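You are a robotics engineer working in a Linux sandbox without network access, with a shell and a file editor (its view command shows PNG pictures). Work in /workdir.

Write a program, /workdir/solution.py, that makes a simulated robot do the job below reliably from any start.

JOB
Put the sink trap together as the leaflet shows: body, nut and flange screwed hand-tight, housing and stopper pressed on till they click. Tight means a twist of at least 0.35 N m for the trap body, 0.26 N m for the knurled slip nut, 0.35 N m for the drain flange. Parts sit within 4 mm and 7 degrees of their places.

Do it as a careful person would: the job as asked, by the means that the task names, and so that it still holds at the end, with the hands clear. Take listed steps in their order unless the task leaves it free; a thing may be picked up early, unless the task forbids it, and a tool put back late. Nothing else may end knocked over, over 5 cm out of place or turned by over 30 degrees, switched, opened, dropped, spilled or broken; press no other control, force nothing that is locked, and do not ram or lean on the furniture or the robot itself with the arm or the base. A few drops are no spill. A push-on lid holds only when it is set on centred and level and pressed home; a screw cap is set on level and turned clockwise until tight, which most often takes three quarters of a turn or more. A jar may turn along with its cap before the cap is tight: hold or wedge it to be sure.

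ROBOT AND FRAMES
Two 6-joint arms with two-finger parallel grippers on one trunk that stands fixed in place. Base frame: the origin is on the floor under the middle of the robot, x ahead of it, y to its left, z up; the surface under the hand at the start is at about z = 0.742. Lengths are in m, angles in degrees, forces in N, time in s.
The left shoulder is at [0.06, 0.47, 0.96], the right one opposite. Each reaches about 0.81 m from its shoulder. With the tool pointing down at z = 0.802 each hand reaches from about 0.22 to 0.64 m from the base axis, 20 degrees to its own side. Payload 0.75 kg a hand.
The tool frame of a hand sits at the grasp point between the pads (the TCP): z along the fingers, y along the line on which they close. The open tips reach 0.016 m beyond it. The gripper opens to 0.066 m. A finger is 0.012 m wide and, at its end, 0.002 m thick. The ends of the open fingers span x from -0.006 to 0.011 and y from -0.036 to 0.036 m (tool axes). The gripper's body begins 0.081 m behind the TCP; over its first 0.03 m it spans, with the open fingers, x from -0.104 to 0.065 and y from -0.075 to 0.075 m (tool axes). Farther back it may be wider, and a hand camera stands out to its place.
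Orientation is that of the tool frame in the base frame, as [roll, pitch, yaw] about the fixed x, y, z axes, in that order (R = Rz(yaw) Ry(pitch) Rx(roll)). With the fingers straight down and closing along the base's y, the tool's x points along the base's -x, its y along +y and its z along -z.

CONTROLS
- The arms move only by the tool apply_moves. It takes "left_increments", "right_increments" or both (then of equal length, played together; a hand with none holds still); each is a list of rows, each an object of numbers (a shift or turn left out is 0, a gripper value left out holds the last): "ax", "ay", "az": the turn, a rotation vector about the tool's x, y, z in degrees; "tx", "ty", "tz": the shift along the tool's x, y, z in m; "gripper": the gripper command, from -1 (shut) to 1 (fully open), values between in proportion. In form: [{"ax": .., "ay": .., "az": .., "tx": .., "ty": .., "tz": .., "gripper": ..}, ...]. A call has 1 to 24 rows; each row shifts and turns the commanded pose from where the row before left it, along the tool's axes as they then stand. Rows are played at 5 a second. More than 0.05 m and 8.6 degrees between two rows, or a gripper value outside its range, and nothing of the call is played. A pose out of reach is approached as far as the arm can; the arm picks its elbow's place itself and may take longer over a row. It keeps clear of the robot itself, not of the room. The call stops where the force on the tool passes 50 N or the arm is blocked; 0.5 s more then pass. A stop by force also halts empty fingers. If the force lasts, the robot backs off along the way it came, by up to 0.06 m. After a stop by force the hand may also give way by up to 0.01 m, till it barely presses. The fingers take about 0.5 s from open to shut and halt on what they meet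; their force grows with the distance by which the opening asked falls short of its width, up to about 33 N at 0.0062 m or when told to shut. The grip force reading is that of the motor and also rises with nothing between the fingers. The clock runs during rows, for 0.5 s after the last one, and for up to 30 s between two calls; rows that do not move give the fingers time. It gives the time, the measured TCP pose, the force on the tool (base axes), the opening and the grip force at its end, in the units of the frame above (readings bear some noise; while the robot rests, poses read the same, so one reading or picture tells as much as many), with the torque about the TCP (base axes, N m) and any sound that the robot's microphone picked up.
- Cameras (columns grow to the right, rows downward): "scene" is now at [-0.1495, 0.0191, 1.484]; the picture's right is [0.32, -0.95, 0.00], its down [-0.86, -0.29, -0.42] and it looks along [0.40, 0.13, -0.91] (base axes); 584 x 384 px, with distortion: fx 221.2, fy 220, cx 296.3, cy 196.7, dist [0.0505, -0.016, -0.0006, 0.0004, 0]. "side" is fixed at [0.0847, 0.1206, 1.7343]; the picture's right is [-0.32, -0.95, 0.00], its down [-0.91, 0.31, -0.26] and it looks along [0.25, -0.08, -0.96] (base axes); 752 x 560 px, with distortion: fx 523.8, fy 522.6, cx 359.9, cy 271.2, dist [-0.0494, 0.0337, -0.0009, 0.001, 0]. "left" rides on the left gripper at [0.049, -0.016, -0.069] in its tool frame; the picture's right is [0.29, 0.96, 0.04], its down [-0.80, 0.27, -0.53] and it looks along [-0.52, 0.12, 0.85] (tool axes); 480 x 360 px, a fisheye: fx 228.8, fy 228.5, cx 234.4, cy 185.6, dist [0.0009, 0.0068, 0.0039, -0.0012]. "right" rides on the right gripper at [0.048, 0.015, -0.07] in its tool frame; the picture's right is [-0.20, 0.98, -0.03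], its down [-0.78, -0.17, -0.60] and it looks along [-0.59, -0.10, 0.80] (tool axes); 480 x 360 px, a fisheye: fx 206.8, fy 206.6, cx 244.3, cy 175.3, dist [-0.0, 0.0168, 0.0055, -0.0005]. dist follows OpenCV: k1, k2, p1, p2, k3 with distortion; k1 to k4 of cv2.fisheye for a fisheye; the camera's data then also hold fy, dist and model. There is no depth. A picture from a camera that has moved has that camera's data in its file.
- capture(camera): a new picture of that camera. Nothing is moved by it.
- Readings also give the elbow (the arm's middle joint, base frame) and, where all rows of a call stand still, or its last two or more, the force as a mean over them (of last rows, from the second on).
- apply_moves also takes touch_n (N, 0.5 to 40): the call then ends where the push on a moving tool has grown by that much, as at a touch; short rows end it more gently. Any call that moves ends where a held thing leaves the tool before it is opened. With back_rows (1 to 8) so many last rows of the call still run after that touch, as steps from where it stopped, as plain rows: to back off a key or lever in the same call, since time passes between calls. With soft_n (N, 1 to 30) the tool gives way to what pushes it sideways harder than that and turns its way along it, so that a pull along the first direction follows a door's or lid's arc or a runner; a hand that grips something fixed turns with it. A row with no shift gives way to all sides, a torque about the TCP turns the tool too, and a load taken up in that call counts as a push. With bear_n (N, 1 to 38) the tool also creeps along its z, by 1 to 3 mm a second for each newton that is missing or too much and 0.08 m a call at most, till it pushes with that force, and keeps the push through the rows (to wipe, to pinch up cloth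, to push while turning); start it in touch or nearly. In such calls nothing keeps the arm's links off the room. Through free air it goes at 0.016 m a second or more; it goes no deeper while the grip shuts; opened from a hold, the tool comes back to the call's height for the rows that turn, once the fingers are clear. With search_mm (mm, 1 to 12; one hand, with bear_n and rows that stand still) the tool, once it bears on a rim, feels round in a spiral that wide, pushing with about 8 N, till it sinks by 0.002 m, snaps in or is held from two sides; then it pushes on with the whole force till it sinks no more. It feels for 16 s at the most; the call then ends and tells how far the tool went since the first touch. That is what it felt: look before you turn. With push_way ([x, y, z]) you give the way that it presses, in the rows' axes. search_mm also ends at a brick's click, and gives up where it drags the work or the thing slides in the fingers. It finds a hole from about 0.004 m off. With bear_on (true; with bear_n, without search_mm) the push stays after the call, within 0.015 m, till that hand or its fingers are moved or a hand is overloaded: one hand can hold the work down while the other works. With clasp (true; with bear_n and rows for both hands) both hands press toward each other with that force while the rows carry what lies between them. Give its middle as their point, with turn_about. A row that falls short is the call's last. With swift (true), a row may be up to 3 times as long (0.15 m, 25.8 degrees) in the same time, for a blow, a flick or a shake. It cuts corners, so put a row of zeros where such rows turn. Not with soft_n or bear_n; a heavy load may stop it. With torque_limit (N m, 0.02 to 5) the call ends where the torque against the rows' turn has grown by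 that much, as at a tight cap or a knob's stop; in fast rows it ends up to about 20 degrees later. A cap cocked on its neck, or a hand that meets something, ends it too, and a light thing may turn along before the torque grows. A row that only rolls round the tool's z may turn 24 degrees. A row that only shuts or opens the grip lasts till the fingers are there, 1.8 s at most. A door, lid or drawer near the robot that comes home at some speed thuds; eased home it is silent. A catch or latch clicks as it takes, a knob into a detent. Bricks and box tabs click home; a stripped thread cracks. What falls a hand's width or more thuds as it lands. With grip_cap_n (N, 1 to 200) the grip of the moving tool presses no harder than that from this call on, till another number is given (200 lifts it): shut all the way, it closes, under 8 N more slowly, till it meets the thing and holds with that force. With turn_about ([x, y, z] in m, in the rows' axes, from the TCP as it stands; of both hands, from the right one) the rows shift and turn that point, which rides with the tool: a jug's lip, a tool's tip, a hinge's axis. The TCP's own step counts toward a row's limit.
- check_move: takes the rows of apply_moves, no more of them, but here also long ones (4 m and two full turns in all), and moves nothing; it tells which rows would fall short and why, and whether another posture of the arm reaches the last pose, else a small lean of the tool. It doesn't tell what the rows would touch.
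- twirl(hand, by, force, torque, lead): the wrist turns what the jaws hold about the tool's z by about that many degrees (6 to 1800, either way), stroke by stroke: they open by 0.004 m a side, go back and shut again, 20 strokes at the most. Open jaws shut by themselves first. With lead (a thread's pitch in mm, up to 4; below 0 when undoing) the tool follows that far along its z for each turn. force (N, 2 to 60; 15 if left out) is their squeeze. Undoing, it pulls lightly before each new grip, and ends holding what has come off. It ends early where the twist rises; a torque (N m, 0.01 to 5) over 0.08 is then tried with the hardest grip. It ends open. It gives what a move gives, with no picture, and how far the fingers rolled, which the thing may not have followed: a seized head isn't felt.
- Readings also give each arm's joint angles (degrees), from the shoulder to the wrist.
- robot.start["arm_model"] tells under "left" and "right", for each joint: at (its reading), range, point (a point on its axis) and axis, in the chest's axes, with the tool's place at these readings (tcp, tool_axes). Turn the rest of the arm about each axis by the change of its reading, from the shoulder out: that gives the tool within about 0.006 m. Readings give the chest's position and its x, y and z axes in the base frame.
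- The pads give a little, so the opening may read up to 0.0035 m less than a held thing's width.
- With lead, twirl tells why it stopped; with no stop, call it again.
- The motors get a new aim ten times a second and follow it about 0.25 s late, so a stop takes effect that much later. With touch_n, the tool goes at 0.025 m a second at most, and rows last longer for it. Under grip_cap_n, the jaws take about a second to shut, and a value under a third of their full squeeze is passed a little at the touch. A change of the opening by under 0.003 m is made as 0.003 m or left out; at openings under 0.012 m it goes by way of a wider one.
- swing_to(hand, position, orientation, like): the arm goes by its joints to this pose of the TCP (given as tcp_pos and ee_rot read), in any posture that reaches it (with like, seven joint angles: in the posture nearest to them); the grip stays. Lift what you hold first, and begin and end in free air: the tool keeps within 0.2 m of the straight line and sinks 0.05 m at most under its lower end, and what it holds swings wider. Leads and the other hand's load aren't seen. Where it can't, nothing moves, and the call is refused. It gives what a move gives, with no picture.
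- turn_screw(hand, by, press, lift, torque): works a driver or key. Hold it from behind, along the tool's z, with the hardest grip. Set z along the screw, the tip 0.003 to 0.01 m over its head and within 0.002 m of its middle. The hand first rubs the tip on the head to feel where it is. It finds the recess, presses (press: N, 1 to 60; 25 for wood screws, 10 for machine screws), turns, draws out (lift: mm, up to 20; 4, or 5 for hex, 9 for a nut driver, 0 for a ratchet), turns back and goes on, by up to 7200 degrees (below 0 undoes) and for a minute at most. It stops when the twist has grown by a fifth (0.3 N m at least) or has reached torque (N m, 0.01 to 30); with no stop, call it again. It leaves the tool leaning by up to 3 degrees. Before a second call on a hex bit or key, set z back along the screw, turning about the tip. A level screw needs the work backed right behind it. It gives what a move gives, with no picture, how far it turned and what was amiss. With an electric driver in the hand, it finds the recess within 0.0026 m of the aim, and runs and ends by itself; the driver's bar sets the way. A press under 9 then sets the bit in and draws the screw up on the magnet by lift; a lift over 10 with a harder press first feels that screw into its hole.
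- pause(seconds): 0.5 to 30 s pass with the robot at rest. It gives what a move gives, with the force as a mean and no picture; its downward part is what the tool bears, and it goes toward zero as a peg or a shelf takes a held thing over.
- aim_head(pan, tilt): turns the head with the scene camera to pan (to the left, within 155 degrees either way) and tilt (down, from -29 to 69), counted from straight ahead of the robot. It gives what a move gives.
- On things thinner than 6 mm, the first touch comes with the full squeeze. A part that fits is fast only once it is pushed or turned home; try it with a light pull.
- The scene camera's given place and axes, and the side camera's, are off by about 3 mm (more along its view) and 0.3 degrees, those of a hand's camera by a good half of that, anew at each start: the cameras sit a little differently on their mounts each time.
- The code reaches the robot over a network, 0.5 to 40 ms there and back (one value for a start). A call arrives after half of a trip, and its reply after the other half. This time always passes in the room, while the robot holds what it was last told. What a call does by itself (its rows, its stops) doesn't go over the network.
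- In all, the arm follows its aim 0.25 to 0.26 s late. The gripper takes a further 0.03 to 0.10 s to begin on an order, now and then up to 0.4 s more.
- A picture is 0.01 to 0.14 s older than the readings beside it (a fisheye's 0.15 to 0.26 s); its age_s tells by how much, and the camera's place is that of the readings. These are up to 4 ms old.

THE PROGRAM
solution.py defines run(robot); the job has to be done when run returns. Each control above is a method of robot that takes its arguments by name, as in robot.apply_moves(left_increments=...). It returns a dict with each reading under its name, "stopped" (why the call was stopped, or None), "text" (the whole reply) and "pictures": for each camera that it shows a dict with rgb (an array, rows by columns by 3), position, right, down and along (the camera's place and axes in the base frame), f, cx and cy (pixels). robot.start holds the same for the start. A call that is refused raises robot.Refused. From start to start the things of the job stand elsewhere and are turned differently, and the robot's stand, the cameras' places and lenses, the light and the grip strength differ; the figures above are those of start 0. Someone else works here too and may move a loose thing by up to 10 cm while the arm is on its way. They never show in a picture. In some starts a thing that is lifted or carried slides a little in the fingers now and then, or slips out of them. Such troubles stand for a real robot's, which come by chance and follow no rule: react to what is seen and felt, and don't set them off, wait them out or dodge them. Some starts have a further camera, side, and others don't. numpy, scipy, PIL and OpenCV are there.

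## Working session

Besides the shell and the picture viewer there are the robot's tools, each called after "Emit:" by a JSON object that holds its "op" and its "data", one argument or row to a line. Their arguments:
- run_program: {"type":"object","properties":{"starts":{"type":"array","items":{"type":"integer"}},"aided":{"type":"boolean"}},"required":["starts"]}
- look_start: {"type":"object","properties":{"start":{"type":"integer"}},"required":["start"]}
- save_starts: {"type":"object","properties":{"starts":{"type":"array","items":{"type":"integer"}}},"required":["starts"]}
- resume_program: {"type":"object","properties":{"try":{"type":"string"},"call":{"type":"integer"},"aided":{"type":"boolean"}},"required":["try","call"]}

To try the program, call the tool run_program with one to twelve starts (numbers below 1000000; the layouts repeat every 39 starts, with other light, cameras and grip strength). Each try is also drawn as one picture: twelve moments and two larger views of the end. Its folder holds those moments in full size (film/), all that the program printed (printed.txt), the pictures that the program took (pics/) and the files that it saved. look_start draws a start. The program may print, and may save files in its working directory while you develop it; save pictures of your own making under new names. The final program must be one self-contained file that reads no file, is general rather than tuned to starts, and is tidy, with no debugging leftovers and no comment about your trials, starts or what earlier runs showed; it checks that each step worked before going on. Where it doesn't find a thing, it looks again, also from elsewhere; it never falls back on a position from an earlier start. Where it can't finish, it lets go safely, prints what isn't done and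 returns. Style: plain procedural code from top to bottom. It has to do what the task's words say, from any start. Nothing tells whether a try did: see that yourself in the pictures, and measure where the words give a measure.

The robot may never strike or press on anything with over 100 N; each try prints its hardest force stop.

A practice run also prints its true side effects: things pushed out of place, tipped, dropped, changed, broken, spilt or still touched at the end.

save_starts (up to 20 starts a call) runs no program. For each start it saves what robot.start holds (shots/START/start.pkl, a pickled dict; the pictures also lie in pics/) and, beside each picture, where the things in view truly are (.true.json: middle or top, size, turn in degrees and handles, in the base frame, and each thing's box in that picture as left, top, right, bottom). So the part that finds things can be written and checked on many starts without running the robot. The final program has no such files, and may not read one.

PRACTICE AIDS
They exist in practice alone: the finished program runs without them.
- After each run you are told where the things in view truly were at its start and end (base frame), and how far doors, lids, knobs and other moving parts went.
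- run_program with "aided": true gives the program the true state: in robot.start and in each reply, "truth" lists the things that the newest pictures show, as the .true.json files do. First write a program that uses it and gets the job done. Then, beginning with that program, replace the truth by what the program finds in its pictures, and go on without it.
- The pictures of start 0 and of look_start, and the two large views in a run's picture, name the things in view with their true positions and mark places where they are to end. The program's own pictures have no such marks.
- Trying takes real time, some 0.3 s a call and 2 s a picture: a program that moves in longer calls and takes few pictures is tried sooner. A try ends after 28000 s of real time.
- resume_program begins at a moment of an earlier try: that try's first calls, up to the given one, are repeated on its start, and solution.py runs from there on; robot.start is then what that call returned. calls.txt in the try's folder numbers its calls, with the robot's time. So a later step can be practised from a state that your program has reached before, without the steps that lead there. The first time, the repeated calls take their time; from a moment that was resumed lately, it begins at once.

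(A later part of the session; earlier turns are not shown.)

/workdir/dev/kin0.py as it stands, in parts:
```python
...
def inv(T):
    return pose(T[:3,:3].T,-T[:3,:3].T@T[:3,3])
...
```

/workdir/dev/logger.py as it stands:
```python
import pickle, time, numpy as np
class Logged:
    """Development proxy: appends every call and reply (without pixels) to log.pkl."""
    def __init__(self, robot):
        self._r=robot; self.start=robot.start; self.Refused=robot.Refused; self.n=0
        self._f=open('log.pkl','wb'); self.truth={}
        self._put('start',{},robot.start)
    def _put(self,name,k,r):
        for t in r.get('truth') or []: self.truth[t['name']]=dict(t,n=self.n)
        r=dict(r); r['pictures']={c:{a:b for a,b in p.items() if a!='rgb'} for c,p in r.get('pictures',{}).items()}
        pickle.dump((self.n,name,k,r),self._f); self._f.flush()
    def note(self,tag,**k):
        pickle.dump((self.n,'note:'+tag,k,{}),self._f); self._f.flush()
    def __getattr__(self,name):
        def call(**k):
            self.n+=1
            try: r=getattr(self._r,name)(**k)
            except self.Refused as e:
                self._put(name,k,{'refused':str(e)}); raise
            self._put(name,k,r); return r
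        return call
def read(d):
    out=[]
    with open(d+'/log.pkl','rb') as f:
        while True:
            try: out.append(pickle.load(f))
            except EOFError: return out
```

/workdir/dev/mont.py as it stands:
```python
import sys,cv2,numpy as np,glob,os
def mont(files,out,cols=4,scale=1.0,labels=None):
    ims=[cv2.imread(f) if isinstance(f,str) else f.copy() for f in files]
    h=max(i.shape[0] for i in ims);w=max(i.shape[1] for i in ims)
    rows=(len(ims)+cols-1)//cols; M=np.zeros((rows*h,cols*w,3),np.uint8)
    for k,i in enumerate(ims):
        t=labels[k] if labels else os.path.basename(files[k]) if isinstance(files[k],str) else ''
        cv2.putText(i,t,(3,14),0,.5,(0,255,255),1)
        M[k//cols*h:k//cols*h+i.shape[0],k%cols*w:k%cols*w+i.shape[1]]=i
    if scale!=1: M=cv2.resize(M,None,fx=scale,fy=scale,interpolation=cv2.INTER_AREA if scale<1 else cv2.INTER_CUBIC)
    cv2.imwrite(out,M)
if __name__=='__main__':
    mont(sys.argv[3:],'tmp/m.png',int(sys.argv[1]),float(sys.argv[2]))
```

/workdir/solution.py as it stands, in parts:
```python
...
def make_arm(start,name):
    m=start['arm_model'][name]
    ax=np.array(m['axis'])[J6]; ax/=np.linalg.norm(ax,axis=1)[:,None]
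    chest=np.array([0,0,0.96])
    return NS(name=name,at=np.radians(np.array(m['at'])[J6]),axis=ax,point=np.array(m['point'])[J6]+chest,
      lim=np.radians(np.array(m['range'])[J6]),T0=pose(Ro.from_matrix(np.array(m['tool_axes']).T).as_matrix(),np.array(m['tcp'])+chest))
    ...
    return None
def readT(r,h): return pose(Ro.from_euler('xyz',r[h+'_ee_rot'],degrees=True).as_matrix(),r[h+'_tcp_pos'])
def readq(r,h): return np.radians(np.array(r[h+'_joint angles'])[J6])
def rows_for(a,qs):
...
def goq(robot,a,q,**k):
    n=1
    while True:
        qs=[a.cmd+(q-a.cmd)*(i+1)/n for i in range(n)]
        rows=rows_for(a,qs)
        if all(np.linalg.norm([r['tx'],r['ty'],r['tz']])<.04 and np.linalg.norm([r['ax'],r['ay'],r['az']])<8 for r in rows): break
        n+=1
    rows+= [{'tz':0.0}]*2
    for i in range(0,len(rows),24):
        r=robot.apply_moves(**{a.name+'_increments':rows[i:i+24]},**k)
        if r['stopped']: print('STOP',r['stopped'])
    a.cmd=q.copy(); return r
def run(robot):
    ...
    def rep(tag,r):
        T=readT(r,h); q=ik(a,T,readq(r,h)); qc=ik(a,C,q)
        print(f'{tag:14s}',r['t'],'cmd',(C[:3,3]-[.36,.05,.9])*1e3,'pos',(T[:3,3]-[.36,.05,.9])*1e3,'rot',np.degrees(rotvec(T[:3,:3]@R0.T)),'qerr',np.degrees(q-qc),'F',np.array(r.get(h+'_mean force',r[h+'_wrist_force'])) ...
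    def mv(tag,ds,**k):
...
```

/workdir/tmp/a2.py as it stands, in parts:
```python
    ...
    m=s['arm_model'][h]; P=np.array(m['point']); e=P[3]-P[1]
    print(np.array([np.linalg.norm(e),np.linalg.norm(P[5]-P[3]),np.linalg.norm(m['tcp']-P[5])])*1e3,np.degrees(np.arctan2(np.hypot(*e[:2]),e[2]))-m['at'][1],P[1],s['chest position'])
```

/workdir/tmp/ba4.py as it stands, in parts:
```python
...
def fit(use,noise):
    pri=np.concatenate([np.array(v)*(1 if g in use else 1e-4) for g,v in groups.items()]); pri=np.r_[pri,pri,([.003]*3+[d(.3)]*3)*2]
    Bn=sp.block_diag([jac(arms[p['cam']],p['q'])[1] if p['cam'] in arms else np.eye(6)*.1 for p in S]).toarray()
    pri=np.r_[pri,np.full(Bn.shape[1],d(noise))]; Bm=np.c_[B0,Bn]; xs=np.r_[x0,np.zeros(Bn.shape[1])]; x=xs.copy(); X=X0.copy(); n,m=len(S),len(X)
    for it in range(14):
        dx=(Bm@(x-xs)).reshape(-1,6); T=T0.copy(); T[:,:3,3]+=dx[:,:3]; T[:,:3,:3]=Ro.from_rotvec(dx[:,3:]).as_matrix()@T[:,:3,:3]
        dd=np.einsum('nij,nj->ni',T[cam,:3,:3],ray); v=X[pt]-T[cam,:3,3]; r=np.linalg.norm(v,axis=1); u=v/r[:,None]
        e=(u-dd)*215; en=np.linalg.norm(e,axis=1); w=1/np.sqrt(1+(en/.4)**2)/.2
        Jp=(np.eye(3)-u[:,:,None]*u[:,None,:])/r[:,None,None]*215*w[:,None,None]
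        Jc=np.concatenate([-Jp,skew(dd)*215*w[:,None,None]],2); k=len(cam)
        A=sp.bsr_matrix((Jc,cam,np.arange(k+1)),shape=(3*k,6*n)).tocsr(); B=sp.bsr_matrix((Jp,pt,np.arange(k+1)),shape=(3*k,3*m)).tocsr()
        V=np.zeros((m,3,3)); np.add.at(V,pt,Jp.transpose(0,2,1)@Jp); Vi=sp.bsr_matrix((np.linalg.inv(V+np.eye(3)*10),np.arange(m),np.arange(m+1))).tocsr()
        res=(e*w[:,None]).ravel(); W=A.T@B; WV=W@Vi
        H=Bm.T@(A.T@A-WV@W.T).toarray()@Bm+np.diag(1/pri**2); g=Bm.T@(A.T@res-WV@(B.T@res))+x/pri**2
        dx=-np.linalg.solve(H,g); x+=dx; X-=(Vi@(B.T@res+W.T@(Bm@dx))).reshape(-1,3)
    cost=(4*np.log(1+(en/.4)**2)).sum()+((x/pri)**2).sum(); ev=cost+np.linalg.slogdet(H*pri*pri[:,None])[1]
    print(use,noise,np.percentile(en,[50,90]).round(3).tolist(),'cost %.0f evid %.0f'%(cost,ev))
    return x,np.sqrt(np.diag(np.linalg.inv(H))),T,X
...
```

```bash
cd /workdir && mkdir -p src && cat > src/00_head.py <<'E'
"""Put the sink trap together with two soft arms and the cameras on their hands."""
from types import SimpleNamespace as Record

import cv2
import numpy as np
from scipy import sparse
from scipy.optimize import linear_sum_assignment
from scipy.sparse.csgraph import connected_components
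from scipy.spatial.transform import Rotation

MM = 0.001
DEG = np.pi / 180
UP = np.array([0.0, 0.0, 1.0])
E
cat > src/10_math.py <<'E'


# ---------------------------------------------------------------- poses

def unit(v):
    v = np.asarray(v, float)
    return v / (np.linalg.norm(v, axis=-1, keepdims=True) + 1e-12)


def length(v):
    return np.linalg.norm(v, axis=-1)


def turn(vector):
    return Rotation.from_rotvec(vector).as_matrix()


def turn_vector(matrix):
    return Rotation.from_matrix(matrix).as_rotvec()


def about(axis, angle):
    """Rotation about x (0), y (1) or z (2)."""
    i, j = (axis + 1) % 3, (axis + 2) % 3
    matrix = np.eye(3)
    matrix[i, i] = matrix[j, j] = np.cos(angle)
    matrix[j, i] = np.sin(angle)
    matrix[i, j] = -matrix[j, i]
    return matrix


def angle_between(a, b):
    return np.arctan2(length(np.cross(a, b)), np.dot(a, b))


def turn_onto(a, b):
    """The shortest rotation that takes direction a to direction b."""
    return turn(unit(np.cross(a, b)) * angle_between(a, b))


def wrap(angle):
    return (angle + np.pi) % (2 * np.pi) - np.pi


def heading(angle):
    return np.array([np.cos(angle), np.sin(angle), 0.0])


def pose(rotation, position):
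    matrix = np.eye(4)
    matrix[:3, :3], matrix[:3, 3] = rotation, position
    return matrix


def inverse(frame):
    return pose(frame[:3, :3].T, -frame[:3, :3].T @ frame[:3, 3])


def apply(frame, points):
    return np.asarray(points) @ frame[:3, :3].T + frame[:3, 3]


def shifted(frame, shift):
    return pose(frame[:3, :3], frame[:3, 3] + shift)


def swung(frame, rotation, centre):
    """The frame after a rotation about a point."""
    return pose(rotation, centre - rotation @ centre) @ frame


def cross_matrix(v):
    return np.cross(np.eye(3), v[..., None, :])
E
cat > src/20_arm.py <<'E'


# ---------------------------------------------------------------- arms

TOOL_IN_LINK = np.array([[0.0, 0, 1], [0, 1, 0], [-1, 0, 0]])
OPEN = 66 * MM


def make_arm(start, name):
    """Link lengths from the robot's own model; joint angles are counted right-handed on both arms."""
    model = start["arm_model"][name]
    point = np.array(model["point"])
    upper = point[3] - point[1]
    mirror = np.sign(model["axis"][0][2])
    return Record(
        name=name, shoulder=point[1] + start["chest position"], upper=length(upper),
        crank=angle_between(UP, upper) - model["at"][1] * DEG, fore=length(point[5] - point[3]),
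        hand=length(model["tcp"] - point[5]), sign=np.array([mirror, 1, 1, mirror, 1, mirror]),
        limits=np.delete(model["range"], 2, 0) * DEG, mount=None, errors=np.zeros(15),
        read=None, aim=None, gap=OPEN, force=None, moment=None, holds=None,
        side=np.zeros(6), bias=np.zeros(6), play=np.zeros(6))


def chain(arm, q):
    """Tool pose, joint axes and points on them, for true joint angles."""
    waist = about(2, q[0])
    elbow = arm.shoulder + arm.upper * (waist @ about(1, q[1] + arm.crank))[:, 2]
    fore = waist @ about(1, q[1] + q[2] - np.pi / 2) @ about(0, q[3])
    wrist = elbow + arm.fore * fore[:, 0]
    link = fore @ about(1, q[4]) @ about(0, q[5])
    axes = np.array([UP, waist[:, 1], waist[:, 1], fore[:, 0], fore[:, 1], link[:, 0]])
    points = np.array([arm.shoulder, arm.shoulder, elbow, wrist, wrist, wrist])
    return pose(link @ TOOL_IN_LINK, wrist + arm.hand * link[:, 0]), axes, points


def jacobian(arm, q, point):
    """Shift of a point that rides on the tool, and the tool's turn, for each joint."""
    _, axes, points = chain(arm, q)
    return np.vstack([np.cross(axes, point - points).T, axes.T])


def solve(arm, tool, near=None):
    """True joint angles for a tool pose, or None where the arm can't take it with room to spare."""
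    reach = tool[:3, 3] - arm.hand * tool[:3, 2] - arm.shoulder
    span = length(reach)
    if not 0.15 < span < arm.upper + arm.fore - 0.012:
        return None
    waist = np.arctan2(reach[1], reach[0])
    slope = np.arccos(reach[2] / span)
    upper = slope - np.arccos((arm.upper ** 2 + span ** 2 - arm.fore ** 2) / (2 * arm.upper * span))
    fore = slope + np.arccos((arm.fore ** 2 + span ** 2 - arm.upper ** 2) / (2 * arm.fore * span))
    wrist = (about(2, waist) @ about(1, fore - np.pi / 2)).T @ tool[:3, :3] @ TOOL_IN_LINK.T
    options = []
    for flip in (1, -1):
        q = np.array([waist, upper - arm.crank, fore - upper + arm.crank,
                      np.arctan2(flip * wrist[1, 0], -flip * wrist[2, 0]),
                      flip * np.arccos(np.clip(wrist[0, 0], -1, 1)),
                      np.arctan2(flip * wrist[0, 1], flip * wrist[0, 2])])
        options.append((abs(q[3] - (0 if near is None else near[3])), flip, q))
    q = min(options)[2]
    motor = q - arm.errors[:6]
    return q if np.all((motor > arm.limits[:, 0] + 3 * DEG) & (motor < arm.limits[:, 1] - 3 * DEG)) else None


def levers(arm, q):
    """How far the arm's weight hangs out from the shoulder, the elbow and the wrist."""
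    hand = arm.hand * (np.sin(q[1] + q[2]) * np.cos(q[4]) + np.cos(q[1] + q[2]) * np.sin(q[4]) * np.cos(q[3]))
    fore = arm.fore * np.sin(q[1] + q[2]) + 0.35 * hand
    return np.array([0, 1.6 * arm.upper * np.sin(q[1] + arm.crank) + fore, fore, 0, hand, 0])


def joint_errors(arm, q):
    """Matrix from the joints' zero errors and the links' bending to true minus read angles."""
    return np.hstack([np.eye(6), np.diag(levers(arm, q))[:, [1, 2, 4]]])


def true_angles(arm, read=None):
    read = arm.read if read is None else read
    return read + joint_errors(arm, read) @ arm.errors[:9]


def tool_pose(arm, read=None):
    return chain(arm, true_angles(arm, read))[0]


def read_pose(reply, name):
    return pose(Rotation.from_euler("xyz", reply[name + "_ee_rot"], degrees=True).as_matrix(),
                reply[name + "_tcp_pos"])


def take_readings(job, reply):
    """Keep what a reply tells. The tool's position sharpens the coarser joint readings."""
    job.reply = reply
    for arm in job.arms:
        q = np.delete(reply[arm.name + "_joint angles"], 2) * DEG * arm.sign
        tool, told = chain(arm, q)[0], read_pose(reply, arm.name)
        weight = np.repeat([15.0, 1.0], 3)
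        miss = np.r_[told[:3, 3] - tool[:3, 3], turn_vector(told[:3, :3] @ tool[:3, :3].T)] * weight
        slope = jacobian(arm, q, tool[:3, 3]) * weight[:, None]
        arm.read = q + np.linalg.solve(slope.T @ slope + np.eye(6), slope.T @ miss)
        arm.gap = reply[arm.name + "_finger_gap"]
        arm.force = np.array(reply.get(arm.name + "_mean force", reply[arm.name + "_wrist_force"]))
        arm.moment = np.array(reply[arm.name + "_moment"])
    return reply


def lead(arm, q):
    """How far the motors' aim must lie beyond the true angles q, against sag and friction."""
    lever = levers(arm, q)
    friction = (np.array([0.12, 0, 0.4, 0.13, 0.17, 0.25]) + lever * [0, 1.3, 0, 0, 0, 0]) * DEG + arm.play
    sag = lever * [0, 1.8, 1.6, 0, 1.0, 0] * DEG
    return arm.side * friction - sag + arm.bias - joint_errors(arm, q) @ arm.errors[:9]


def rows_between(arm, first, last):
    """Rows that take the commanded pose from one set of motor aims to the next."""
    step = inverse(chain(arm, first)[0]) @ chain(arm, last)[0]
    spin = turn_vector(step[:3, :3]) / DEG
    if length(step[:3, 3]) > 0.048 or length(spin) > 8.5:
        middle = (first + last) / 2
        return rows_between(arm, first, middle) + rows_between(arm, middle, last)
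    return [dict(zip(("tx", "ty", "tz", "ax", "ay", "az"), np.r_[step[:3, 3], spin].tolist()))]


def learn_lag(arm, goal):
    """Adapt the sag and friction figures to where a free move has ended."""
    miss = np.clip(goal - true_angles(arm), -DEG, DEG) * (abs(arm.side) > 0.99)
    arm.bias += 0.4 * miss
    arm.play = np.clip(arm.play + 0.15 * miss * arm.side, -0.1 * DEG * np.array([1, 4, 3, 1, 1, 1]), 0.6 * DEG)


def follow(job, arm, path, free=True, strain=None, rest=1, **options):
    """Run through true joint angles, one a row. strain: further motor aim for each row, to press with."""
    rows, before = [], true_angles(arm)
    for k, q in enumerate(path):
        arm.side = np.clip(arm.side + (q - before) / (0.08 * DEG), -1, 1)
        aim = q + lead(arm, q) + (0 if strain is None else strain[k])
        rows += rows_between(arm, arm.aim, aim)
        arm.aim, before = aim, q
    rows += [{"tz": 0.0}] * rest
    for k in range(0, len(rows), 24):
        reply = take_readings(job, job.robot.apply_moves(**{arm.name + "_increments": rows[k:k + 24]}, **options))
        if reply["stopped"]:
            arm.aim = true_angles(arm) + lead(arm, true_angles(arm))
            return reply
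    if free:
        learn_lag(arm, before)
    return reply


def swing(job, arm, q):
    """Go to joint angles by the robot's own joint move; this also makes the motors' aim known."""
    arm.side = np.clip(arm.side + (q - true_angles(arm)) / (0.08 * DEG), -1, 1)
    aim = q + lead(arm, q)
    tool = chain(arm, aim)[0]
    take_readings(job, job.robot.swing_to(
        hand=arm.name, position=tool[:3, 3].tolist(), like=np.insert(aim * arm.sign / DEG, 2, 0).tolist(),
        orientation=Rotation.from_matrix(tool[:3, :3]).as_euler("xyz", degrees=True).tolist()))
    arm.aim = aim


def line(arm, goal, step=15 * MM, start=None):
    """Joint angles along a straight move of the tool, or None if it leaves the arm's reach."""
    q = true_angles(arm) if start is None else start
    first = chain(arm, q)[0]
    shift, spin = goal[:3, 3] - first[:3, 3], turn_vector(goal[:3, :3] @ first[:3, :3].T)
    count = int(max(length(shift) / step, length(spin) / min(7 * DEG, step / 0.08))) + 1
    path = []
    for part in np.arange(1, count + 1) / count:
        after = solve(arm, pose(turn(spin * part) @ first[:3, :3], first[:3, 3] + shift * part), q)
        if after is None or abs(after - q).max() > 40 * DEG:
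            return None
        path.append(after)
        q = after
    return path


def glide(job, arm, goal, step=15 * MM, **options):
    path = line(arm, goal, step)
    if path is None:
        raise RuntimeError("a straight move is out of the %s arm's reach" % arm.name)
    return follow(job, arm, path, **options)


def set_fingers(job, arm, gap, **options):
    row = {"gripper": float(np.clip(2 * gap / OPEN - 1, -1, 1))}
    return take_readings(job, job.robot.apply_moves(**{arm.name + "_increments": [row]}, **options))
E
cat > src/30_cam.py <<'E'


# ---------------------------------------------------------------- cameras

def snap(job, arm):
    """Take a picture with a hand's camera and keep the readings that go with it."""
    lens = job.robot.capture(camera=arm.name)["pictures"][arm.name]
    told = pose(Rotation.from_matrix(np.array([lens["right"], lens["down"], lens["along"]]).T).as_matrix(),
                lens["position"])
    if arm.mount is None:
        arm.mount = inverse(chain(arm, arm.read)[0]) @ told
    return Record(arm=arm, lens=lens, rgb=np.ascontiguousarray(lens["rgb"], np.uint8), read=arm.read.copy(),
                  gap=arm.gap, slopes=None, clear=None)


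def camera_in_tool(arm):
    return pose(turn(arm.errors[12:]) @ arm.mount[:3, :3], arm.mount[:3, 3] + arm.errors[9:12])


def camera_pose(shot):
    return tool_pose(shot.arm, shot.read) @ camera_in_tool(shot.arm)


def to_pixels(lens, points):
    """Fisheye projection of points given in the camera's frame."""
    across = np.hypot(points[..., 0], points[..., 1]) + 1e-12
    angle = np.arctan2(across, points[..., 2])
    bent = angle * np.polyval(np.r_[lens["dist"][3::-1], 1], np.minimum(angle, 1.5) ** 2)
    return points[..., :2] * (bent / across)[..., None] * [lens["f"], lens["fy"]] + [lens["cx"], lens["cy"]]


def to_rays(lens, pixels):
    flat = (np.asarray(pixels, float) - [lens["cx"], lens["cy"]]) / [lens["f"], lens["fy"]]
    bent = angle = length(flat)[..., None]
    for _ in range(8):
        angle = bent / np.polyval(np.r_[lens["dist"][3::-1], 1], np.minimum(angle, 1.5) ** 2)
    return np.concatenate([unit(flat) * np.sin(angle), np.cos(angle)], -1)


def project(shot, points):
    return to_pixels(shot.lens, apply(inverse(camera_pose(shot)), points))


def sample(image, pixels):
    """Image values at an array of pixel positions; zero outside the picture."""
    flat = pixels.reshape(-1, 2).astype(np.float32)
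    grid = np.resize(flat, (len(flat) // 1024 + 1, 1024, 2))
    values = cv2.remap(image, grid, None, cv2.INTER_LINEAR)
    return values.reshape((-1,) + image.shape[2:])[:len(flat)].reshape(pixels.shape[:-1] + image.shape[2:])


def gaze_pose(arm, eye, target, ahead):
    """Tool pose that puts the camera at eye, with the target seen just past the fingertips."""
    camera = camera_in_tool(arm)[:3, 3]
    sight = unit([0.022, 0, 0.016] - camera)
    rotation = Rotation.align_vectors([unit(target - eye), ahead], [sight, [-1, 0, 0]], [np.inf, 1])[0].as_matrix()
    return pose(rotation, eye - rotation @ camera)
E
cat > build.sh <<'E'
#!/bin/bash
# build.sh            -> final solution.py ; build.sh test.py -> solution.py with logger and a test's run()
cd /workdir
cat src/*.py > dev/lib.py
if [ -z "$1" ]; then cp dev/lib.py solution.py; else cat dev/lib.py dev/logger.py dev/harness.py "$@" > solution.py; fi
python3 -m py_compile solution.py
E
chmod +x build.sh; touch dev/harness.py
cat > tmp/e3.py <<'E'
def run(robot):
    np.set_printoptions(precision=2,suppress=True,linewidth=220,sign=' ',floatmode='fixed')
    robot=Logged(robot); s=robot.start
    job=Record(robot=robot,arms=[make_arm(s,h) for h in('left','right')]); take_readings(job,s); L,R=job.arms
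    L.errors[:6]=np.array([-0.27,0.30,-0.23,0.25,1.46,1.82])*DEG*L.sign; R.errors[:6]=np.array([1.37,1.04,-0.6,-3.90,0.70,3.93])*DEG
    park=np.array([0,0,85,0,90,0])*DEG
    for a in job.arms: swing(job,a,park); snap(job,a)
    tr=dict(robot.truth)
    for a,names in((L,['hair strainer','black gasket','blue slip washer','red basin seal','inlet pipe']),(R,['trap cup','trap body','knurled slip nut','brass drain housing','drain flange','pop-up stopper'])):
        for n in names:
            c=np.array(tr[n]['centre']); az=np.arctan2(*(c-a.shoulder)[1::-1])
            for el,daz,d in((80,0,.16),(55,25,.15),(55,-25,.15),(30,0,.15),(15,0,.16)):
                if el<50 and n in('hair strainer','inlet pipe','trap cup','drain flange','pop-up stopper','trap body') and el<20: continue
                hd=heading(az+daz*DEG); eye=c+d*(UP*np.sin(el*DEG)-hd*np.cos(el*DEG))
                T=gaze_pose(a,eye,c,hd+UP); q=solve(a,T); q1=solve(a,shifted(T,UP*.05))
                if q is None or q1 is None: print('no',n,el); continue
                swing(job,a,q1); swing(job,a,q); follow(job,a,[q]); snap(job,a)
                print(n,el,(tool_pose(a)[:3,3]-T[:3,3])*1e3,(true_angles(a)-q)/DEG,a.bias/DEG)
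                swing(job,a,q1)
        swing(job,a,park)
    c=np.array([.36,.05,.93])
    swing(job,R,solve(R,gaze_pose(R,c+[-.03,-.2,.04],c+[0,0,.04],UP)))
    for yaw in(0,90,180):
        swing(job,L,solve(L,pose(about(2,yaw*DEG)@np.diag([-1,1,-1]),c))); set_fingers(job,L,.05); snap(job,R); snap(job,L)
E
./build.sh tmp/e3.py
```

```text
(no output)
```

Emit:
{"op": "run_program", "data": {
  "starts": [1],
  "aided": true
}}

```text
start 1: the program ran to its end; ended at 231 s after 219 calls; force stops 0; side effects: none; picture: runs/007_start1/film.png
truly, at the start (base frame, m): trap cup middle [0.413, -0.04, 0.769], turned 99.0 degrees; hair strainer middle [0.474, 0.259, 0.771], turned -78.0 degrees; black gasket middle [0.392, 0.308, 0.753], turned -85.0 degrees; inlet pipe middle [0.456, 0.088, 0.78], turned -97.0 degrees; blue slip washer middle [0.395, 0.222, 0.755], turned 83.0 degrees; red basin seal middle [0.394, 0.13, 0.755], turned 81.0 degrees; trap body middle [0.53, -0.158, 0.771], turned 175.0 degrees; knurled slip nut middle [0.412, -0.152, 0.753], turned 96.0 degrees; brass drain housing middle [0.351, -0.307, 0.763], turned -160.0 degrees; drain flange middle [0.577, -0.009, 0.755], turned -96.0 degrees; pop-up stopper middle [0.564, -0.265, 0.757], turned 59.0 degrees; plumbing board middle [0.459, 0.007, 0.746], turned -90.0 degrees
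truly, at the end (base frame, m): trap cup middle [0.413, -0.04, 0.769], turned 99.0 degrees; hair strainer middle [0.474, 0.259, 0.771], turned -78.0 degrees; black gasket middle [0.392, 0.308, 0.753], turned -85.0 degrees; inlet pipe middle [0.456, 0.088, 0.78], turned -97.0 degrees; blue slip washer middle [0.395, 0.222, 0.755], turned 83.0 degrees; red basin seal middle [0.394, 0.13, 0.755], turned 81.0 degrees; trap body middle [0.53, -0.158, 0.771], turned 175.0 degrees; knurled slip nut middle [0.412, -0.152, 0.753], turned 96.0 degrees; brass drain housing middle [0.351, -0.307, 0.763], turned -160.0 degrees; drain flange middle [0.577, -0.009, 0.755], turned -96.0 degrees; pop-up stopper middle [0.564, -0.265, 0.757], turned 59.0 degrees; plumbing board middle [0.459, 0.007, 0.746], turned -90.0 degrees; sink trap leaflet middle [0.782, -0.058, 0.872], turned -96.0 degrees
0.41 -0.32 -0.00] [-0.04  0.06 -0.13  0.14 -0.01  0.06] [ 0.02 -0.03 -0.01 -0.23  0.01  0.12]
inlet pipe 30 [-0.02 -0.43 -0.04] [-0.01  0.05 -0.04 -0.31  0.06  0.06] [ 0.02 -0.05  0.00 -0.10 -0.02  0.09]
no trap cup 80
trap cup 55 [-0.41 -1.03 -0.74] [-0.02  0.01  0.08 -0.14  0.15 -0.05] [ 0.00  0.00 -0.03  0.00 -0.06  0.00]
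trap cup 55 [-0.15 -0.25 -0.30] [-0.03 -0.05  0.17  0.08 -0.18 -0.16] [ 0.01  0.02 -0.03 -0.03  0.01  0.06]
trap cup 30 [-0.48 -0.69 -1.18] [ 0.01  0.06  0.03 -1.04  0.07  1.07] [ 0.01 -0.01 -0.03  0.37  0.01 -0.34]
no trap body 80
trap body 55 [-0.28 -0.16 -1.83] [ 0.02  0.23 -0.09 -0.09  0.08 -0.14] [ 0.01 -0.10  0.00  0.40 -0.02 -0.28]
trap body 55 [ 0.32  0.45 -0.72] [-0.01  0.08  0.05  0.11 -0.30  0.01] [ 0.01 -0.13  0.00  0.36 -0.02 -0.28]
trap body 30 [ 0.14 -1.33  0.38] [ 0.00 -0.16  0.20  0.39 -0.36 -0.15] [ 0.01 -0.06 -0.07  0.36  0.13 -0.22]
knurled slip nut 80 [-1.38 -0.20 -1.35] [ 0.10  0.07  0.17 -0.05  0.01  0.20] [-0.03 -0.09 -0.14  0.38  0.13 -0.30]
knurled slip nut 55 [ 1.35  0.64  0.91] [ 0.01  0.01 -0.23 -0.15 -0.02  0.35] [-0.04 -0.10 -0.05  0.44  0.13 -0.44]
knurled slip nut 55 [ 0.19  0.56  1.16] [-0.11 -0.06 -0.22  0.70  0.33 -0.59] [ 0.01 -0.07  0.04  0.16  0.00 -0.21]
knurled slip nut 30 [-0.46  0.34  0.44] [-0.08 -0.05  0.04 -0.81 -0.23  0.55] [ 0.01 -0.05  0.04  0.48  0.09 -0.43]
knurled slip nut 15 [ 0.58 -0.56  0.11] [ 0.08 -0.04  0.04  0.57  0.04 -0.53] [-0.02 -0.04  0.02  0.26  0.08 -0.22]
brass drain housing 80 [-0.10 -0.93 -0.31] [-0.03 -0.03  0.11 -0.21 -0.07  0.21] [-0.02 -0.03  0.02  0.34  0.11 -0.30]
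brass drain housing 55 [-0.73  0.07  0.21] [-0.05 -0.06  0.05  0.19  0.19 -0.33] [-0.02 -0.00 -0.00  0.26  0.03 -0.17]
brass drain housing 55 [-1.01  0.52 -0.39] [ 0.09  0.01  0.06  0.43  0.03 -0.10] [-0.02 -0.01 -0.00  0.09  0.02 -0.13]
brass drain housing 30 [-0.13 -0.51  0.25] [ 0.07 -0.24  0.00  0.10  0.42 -0.01] [-0.02  0.09 -0.00  0.09 -0.15 -0.12]
no brass drain housing 15
no drain flange 80
no drain flange 55
no drain flange 55
drain flange 30 [ 0.34 -0.37 -1.57] [-0.05  0.18 -0.01  0.28 -0.15 -0.30] [-0.02  0.02  0.00 -0.02 -0.09 -0.00]
no pop-up stopper 80
pop-up stopper 55 [-0.59 -0.39 -2.29] [-0.04  0.16  0.19  0.11 -0.23  0.35] [-0.01 -0.05  0.00 -0.02 -0.09 -0.14]
pop-up stopper 55 [ 0.10  0.07 -0.11] [ 0.02  0.05 -0.08 -0.05  0.08 -0.51] [-0.01 -0.07  0.03 -0.02 -0.12  0.06]
pop-up stopper 30 [-0.94 -0.38 -1.14] [-0.02  0.05  0.11 -0.30  0.00  0.96] [-0.01 -0.07  0.03 -0.02 -0.12 -0.32]
```

```bash
cd /workdir && cat > src/35_calib.py <<'E'


# ---------------------------------------------------------------- finding the arms' errors

PIXEL = 1 / 215.0
READ_NOISE = 0.03 * DEG
ERROR_SPREAD = np.r_[np.array([1.5, 1, 1, 3, 3, 3, 0.6, 0.8, 0.8]) * DEG, [2 * MM] * 3, [0.2 * DEG] * 3]


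def finger_hulls(gap):
    """Corners of the convex pieces that make up both fingers, in the tool's frame."""
    levels = [(0.0175, -0.007, 0.007, 0.004), (-0.030, -0.011, 0.018, 0.018), (-0.046, -0.013, 0.022, 0.034),
              (-0.081, -0.016, 0.026, 0.038)]
    return [np.array([[x, side * (gap / 2 + y), z] for z, low, high, thick in levels[k:k + 2]
                      for x in (low, high) for y in (0, thick)]) for side in (-1, 1) for k in range(3)]


def paint_hull(mask, pixels):
    cv2.fillConvexPoly(mask, cv2.convexHull(np.round(pixels).astype(np.int32)), 0)


def clear_view(shot):
    """Mask of the picture without the fingers and the lens's dark rim."""
    if shot.clear is None:
        mask = np.zeros(shot.rgb.shape[:2], np.uint8)
        centre = np.array([shot.lens["cx"], shot.lens["cy"]])
        rim = to_pixels(shot.lens, np.array([np.sin(58 * DEG), 0, np.cos(58 * DEG)])) - centre
        cv2.circle(mask, np.round(centre).astype(int).tolist(), int(rim[0]), 1, -1)
        into_camera = inverse(camera_in_tool(shot.arm))
        for hull in finger_hulls(shot.gap):
            points = np.vstack([(hull[:, None] * k + hull * (1 - k)).reshape(-1, 3) for k in (0.25, 0.5)])
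            paint_hull(mask, to_pixels(shot.lens, apply(into_camera, points)))
        shot.clear = cv2.erode(mask, np.ones((5, 5)), borderValue=0)
    return shot.clear


def camera_slopes(job, shots):
    """How each camera shifts and turns with both arms' errors and with each picture's reading noise."""
    slopes = np.zeros((len(shots), 6, 30 + 6 * len(shots)))
    for k, shot in enumerate(shots):
        arm, first = shot.arm, 15 * (shot.arm is job.arms[1])
        joints = jacobian(arm, true_angles(arm, shot.read), camera_pose(shot)[:3, 3])
        slopes[k, :, first:first + 9] = joints @ joint_errors(arm, shot.read)
        slopes[k, :, first + 9:first + 15] = np.kron(np.eye(2), tool_pose(arm, shot.read)[:3, :3])
        slopes[k, :, 30 + 6 * k:36 + 6 * k] = joints
    return slopes


def correct_arms(job, shots, change):
    for k, arm in enumerate(job.arms):
        arm.errors = arm.errors + change[15 * k:15 * k + 15]
    for shot, noise in zip(shots, change[30:].reshape(-1, 6)):
        shot.read, shot.clear = shot.read + noise, None


def match_features(shots):
    """Rays to distinct spots in all pictures, the picture of each, and the pairs that look alike."""
    sift = cv2.SIFT_create(1200, contrastThreshold=0.012, enable_precise_upscale=True)
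    rays, looks, pairs = [], [], []
    for shot in shots:
        spots, look = sift.detectAndCompute(cv2.cvtColor(shot.rgb, cv2.COLOR_RGB2GRAY), clear_view(shot))
        fine = np.array([spot.size < 10 for spot in spots])
        rays.append(to_rays(shot.lens, [spot.pt for spot in spots])[fine])
        looks.append(np.sqrt(look / look.sum(1, keepdims=True))[fine])
    first = np.cumsum([0] + [len(r) for r in rays])
    for i in range(len(shots)):
        for j in range(i):
            unlike = 1 - looks[i] @ looks[j].T
            mine, theirs = np.arange(len(unlike)), unlike.argmin(1)
            best, second = np.partition(unlike, 1, axis=1)[:, :2].T
            good = (unlike.argmin(0)[theirs] == mine) & (best < 0.65 * second)
            pairs.append(np.c_[first[i] + mine[good], first[j] + theirs[good]])
    return np.vstack(rays), np.repeat(np.arange(len(shots)), np.diff(first)), np.vstack(pairs)


def world_rays(shots, rays, picture):
    cameras = np.array([camera_pose(shot) for shot in shots])[picture]
    return cameras[:, :3, 3], np.einsum("nij,nj->ni", cameras[:, :3, :3], rays)


def make_rays_meet(job, shots, rays, picture, pairs):
    """First estimate of the arms' errors: matched rays have to cross. Returns the pairs that do."""
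    one, two = pairs.T
    spread = np.tile(ERROR_SPREAD, 2)
    for tolerance in np.geomspace(12, 0.6, 24):
        eyes, ways = world_rays(shots, rays, picture)
        a, b, base = ways[one], ways[two], eyes[two] - eyes[one]
        size = PIXEL * np.sqrt(length(np.cross(base, a)) ** 2 + length(np.cross(base, b)) ** 2 + 1e-4)
        normal = np.cross(a, b)
        miss = (normal * base).sum(1) / size
        cameras = camera_slopes(job, shots)[:, :, :30]
        slope = (np.einsum("ni,nij->nj", np.c_[-normal, np.cross(a, np.cross(b, base))], cameras[picture[one]])
                 + np.einsum("ni,nij->nj", np.c_[normal, np.cross(b, np.cross(base, a))], cameras[picture[two]]))
        slope /= size[:, None]
        weight = 0.1 / (tolerance ** 2 + miss ** 2)
        errors = np.concatenate([arm.errors for arm in job.arms])
        correct_arms(job, [], -np.linalg.solve((slope.T * weight) @ slope + np.diag(spread ** -2),
                                               slope.T @ (weight * miss) + errors / spread ** 2))
    return pairs[abs(miss) < 1.5]


def triangulate(eyes, ways, spot):
    """Where each spot's rays meet, each ray's miss in pixels, and how wide apart the spot's rays are."""
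    across = np.eye(3) - ways[:, :, None] * ways[:, None, :]
    miss = np.zeros(len(spot))
    for _ in range(8):
        weighted = across / (1 + miss ** 2)[:, None, None]
        normal, pull = np.zeros((spot.max() + 1, 3, 3)), np.zeros((spot.max() + 1, 3, 1))
        np.add.at(normal, spot, weighted)
        np.add.at(pull, spot, weighted @ eyes[:, :, None])
        points = np.linalg.solve(normal + 1e-12 * np.eye(3), pull)[:, :, 0]
        miss = length(unit(points[spot] - eyes) - ways) / PIXEL
    values = abs(np.linalg.eigvalsh(normal)) + 1e-20
    return points, miss, np.sqrt(values[:, 0] / values[:, 2])


def calibrate(job, shots):
    """Bundle adjustment of the joints' and camera mounts' errors on spots that several pictures share."""
    rays, picture, pairs = match_features(shots)
    pairs = make_rays_meet(job, shots, rays, picture, pairs)
    links = sparse.coo_matrix((np.ones(len(pairs)), pairs.T), (len(rays),) * 2)
    spot = connected_components(links, directed=False)[1]
    points, miss, width = triangulate(*world_rays(shots, rays, picture), spot)
    keep = (miss < 2.5) & (width[spot] > 0.03)
    keep &= np.bincount(spot, keep)[spot] >= 3
    rays, picture = rays[keep], picture[keep]
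    used, spot = np.unique(spot[keep], return_inverse=True)
    points, rows = points[used], np.arange(len(rays) + 1)
    spread = np.r_[np.tile(ERROR_SPREAD, 2), np.full(6 * len(shots), READ_NOISE)]
    total = np.r_[job.arms[0].errors, job.arms[1].errors, np.zeros(6 * len(shots))]
    for _ in range(15):
        eyes, ways = world_rays(shots, rays, picture)
        seen, far = unit(points[spot] - eyes), length(points[spot] - eyes)
        miss = length(seen - ways) / PIXEL
        weight = (1 / PIXEL / np.sqrt(0.1 + miss ** 2))[:, None, None]
        by_point = (np.eye(3) - seen[:, :, None] * seen[:, None, :]) / far[:, None, None] * weight
        by_camera = np.concatenate([-by_point, cross_matrix(ways) * weight], 2)
        cameras = sparse.bsr_matrix((by_camera, picture, rows), (3 * len(rays), 6 * len(shots))).tocsr()
        spots = sparse.bsr_matrix((by_point, spot, rows), (3 * len(rays), 3 * len(points))).tocsr()
        firmness = np.zeros((len(points), 3, 3)) + 10 * np.eye(3)
        np.add.at(firmness, spot, by_point.transpose(0, 2, 1) @ by_point)
        give = sparse.block_diag(np.linalg.inv(firmness)).tocsr()
        residual, coupling = ((seen - ways) * weight[:, 0]).ravel(), cameras.T @ spots
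        slopes = camera_slopes(job, shots).reshape(6 * len(shots), -1)
        normal = slopes.T @ (cameras.T @ cameras - coupling @ give @ coupling.T).toarray() @ slopes
        pull = slopes.T @ (cameras.T @ residual - coupling @ (give @ (spots.T @ residual)))
        change = -np.linalg.solve(normal + np.diag(spread ** -2), pull + total / spread ** 2)
        points -= (give @ (spots.T @ residual + coupling.T @ (slopes @ change))).reshape(-1, 3)
        total += change
        correct_arms(job, shots, change)
    return Record(points=points, miss=np.median(miss), count=np.bincount(picture, miss < 0.7, len(shots)),
                  firmness=normal + np.diag(spread ** -2))
E
cat > dev/off.py <<'E'
"""Offline helpers: load a run's log and pictures as the program had them."""
import sys,glob,pickle,json,time
sys.path.insert(0,'/workdir/dev')
from lib import *
from logger import read
from mont import mont
np.set_printoptions(precision=2,suppress=True,linewidth=220,sign=' ',floatmode='fixed')
def rundir(k):
    return glob.glob(f'/workdir/runs/{int(k):03d}_*')[0]
def load(k,job=None,limit=10**9):
    d=rundir(k); L=read(d); s=L[0][3]
    files=sorted((f for f in glob.glob(d+'/pics/*.png') if '/000_' not in f),key=lambda f:int(f.split('/')[-1].split('_')[0]))
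    ncap=sum(x[1]=='capture' for x in L); files=files[len(files)-ncap:]
    if job is None: job=Record(arms=[make_arm(s,h) for h in('left','right')],truth={})
    shots=[];i=0; job.notes=[]
    for n,name,kw,r in L:
        if name.startswith('note:'): job.notes.append((n,name[5:],kw,len(shots)))
        for t in r.get('truth') or []: job.truth.setdefault(t['name'],t)
        if 'left_tcp_pos' in r: take_readings(job,r)
        if name=='capture':
            c=kw['camera']; f=files[i]; i+=1; assert f.endswith(c+'.png')
            if c not in('left','right'): continue
            if len(shots)>=limit: break
            r['pictures'][c]['rgb']=cv2.imread(f)[...,::-1]
            job.robot=Record(capture=lambda camera:r)
            sh=snap(job,job.arms[c=='right']); sh.n=n; sh.file=f; sh.truth={t['name']:t for t in r.get('truth') or []}; shots.append(sh)
    return job,shots
def crop(shot,c,half=.04,px=400,up=UP):
    """Pinhole view centred on point c; returns the picture and a projector."""
    C=camera_pose(shot); e=C[:3,3]; z=unit(c-e); x=unit(np.cross(z,up)); y=np.cross(z,x); d=length(c-e)
    g=(np.arange(px)-(px-1)/2)*2*half/px; a,b=np.meshgrid(g,g)
    uv=project(shot,c+a[...,None]*x+b[...,None]*y).astype('f4')
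    im=cv2.remap(np.ascontiguousarray(shot.rgb[...,::-1]),uv,None,cv2.INTER_CUBIC)
    def pr(P):
        v=P-e; return np.stack([v@x,v@y],-1)/(v@z)[...,None]*d*px/2/half+(px-1)/2
    return im,pr
E
./build.sh tmp/e3.py; cat > tmp/g1.py <<'E'
import sys; sys.path.insert(0,'dev')
from off import *
job,S=load(7); t=time.time(); r=calibrate(job,S); print(time.time()-t,r.miss,r.count.astype(int))
k=np.r_[[1/DEG]*9,[1e3]*3,[1/DEG]*3]
for a in job.arms: print(a.errors*k)
print(np.sqrt(np.diag(np.linalg.inv(r.firmness)))[:15]*k)
job,S5=load(5,job); S5=[s for s in S5 if not(33<s.n<117 or 192<s.n<278)]
r=calibrate(job,S+S5); print(r.miss,r.count.astype(int))
for a in job.arms: print(a.errors*k)
job.robot=None; pickle.dump((job,S,S5),open('tmp/g1.pkl','wb'))
names=[l.split(' [')[0] for l in open(rundir(7)+'/printed.txt') if not l.startswith('no')]
ims=[crop(s,np.array(job.truth[n[:-3]]['centre']),.04,300)[0] for s,n in zip(S[2:],names)]
mont(ims,'tmp/m.png',7,1,[f'{i+2} {n}' for i,n in enumerate(names)])
mont([s.file for s in S[-6:]],'tmp/m2.png',3,1.3)
E
python3 tmp/g1.py
```

```text
3.77534556388855 0.23149141693576247 [  29   10   37   23  149  137   33   22  135  100   34  104  105  159  124   19  151   62  110   79  158   57  120   13  108   26   66   56   99   19   32  123   64   41   24   53   31   82   43   69   16   65   32
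   98   27   20   35   16]
[ 0.04  0.16 -0.25 -0.29  1.54 -1.82  0.03 -0.02 -0.75 -1.58  1.00  0.85  0.09  0.35 -0.01]
[ 1.25  0.12  0.08 -3.88  0.58  3.95  0.18  0.09  0.41 -2.28  0.68  1.57 -0.09  0.03  0.01]
[ 0.04  0.14  0.11  0.02  0.03  0.20  0.14  0.29  0.28  0.16  0.22  0.25  0.02  0.03  0.20]
0.29324633064097055 [  31   14   38   26  111   94   27   23  105   69   28   69   98   97   79   23  110   58   86   70  149   70  110   13   95   18   50   63   81   20   24   97   51   24   28   41   32   52   45   37   18   44   59
   90   45   37   56   31  109   15   35   61  153  143  110   37   37   96  169  153  128   57   42   24  172   24   36   27   25  103  180   47   46  136  109   41  162  169   77   97  185  211  171  139   52   22
  109    4  101  105  143   19   88   42   63   20   33   38   22   79    9   97    2   25   19   86   74  107   14   61   73  131   75   28   71   95   41   86   15]
[ 0.25  0.33 -0.26 -0.25  1.53 -1.79  0.18 -0.36 -0.45 -1.13  1.19  1.49  0.03  0.19 -0.02]
[ 1.39  0.85 -0.45 -3.86  0.67  4.01 -0.04 -0.27 -0.13 -1.99 -0.03  1.48 -0.12  0.03  0.01]
```

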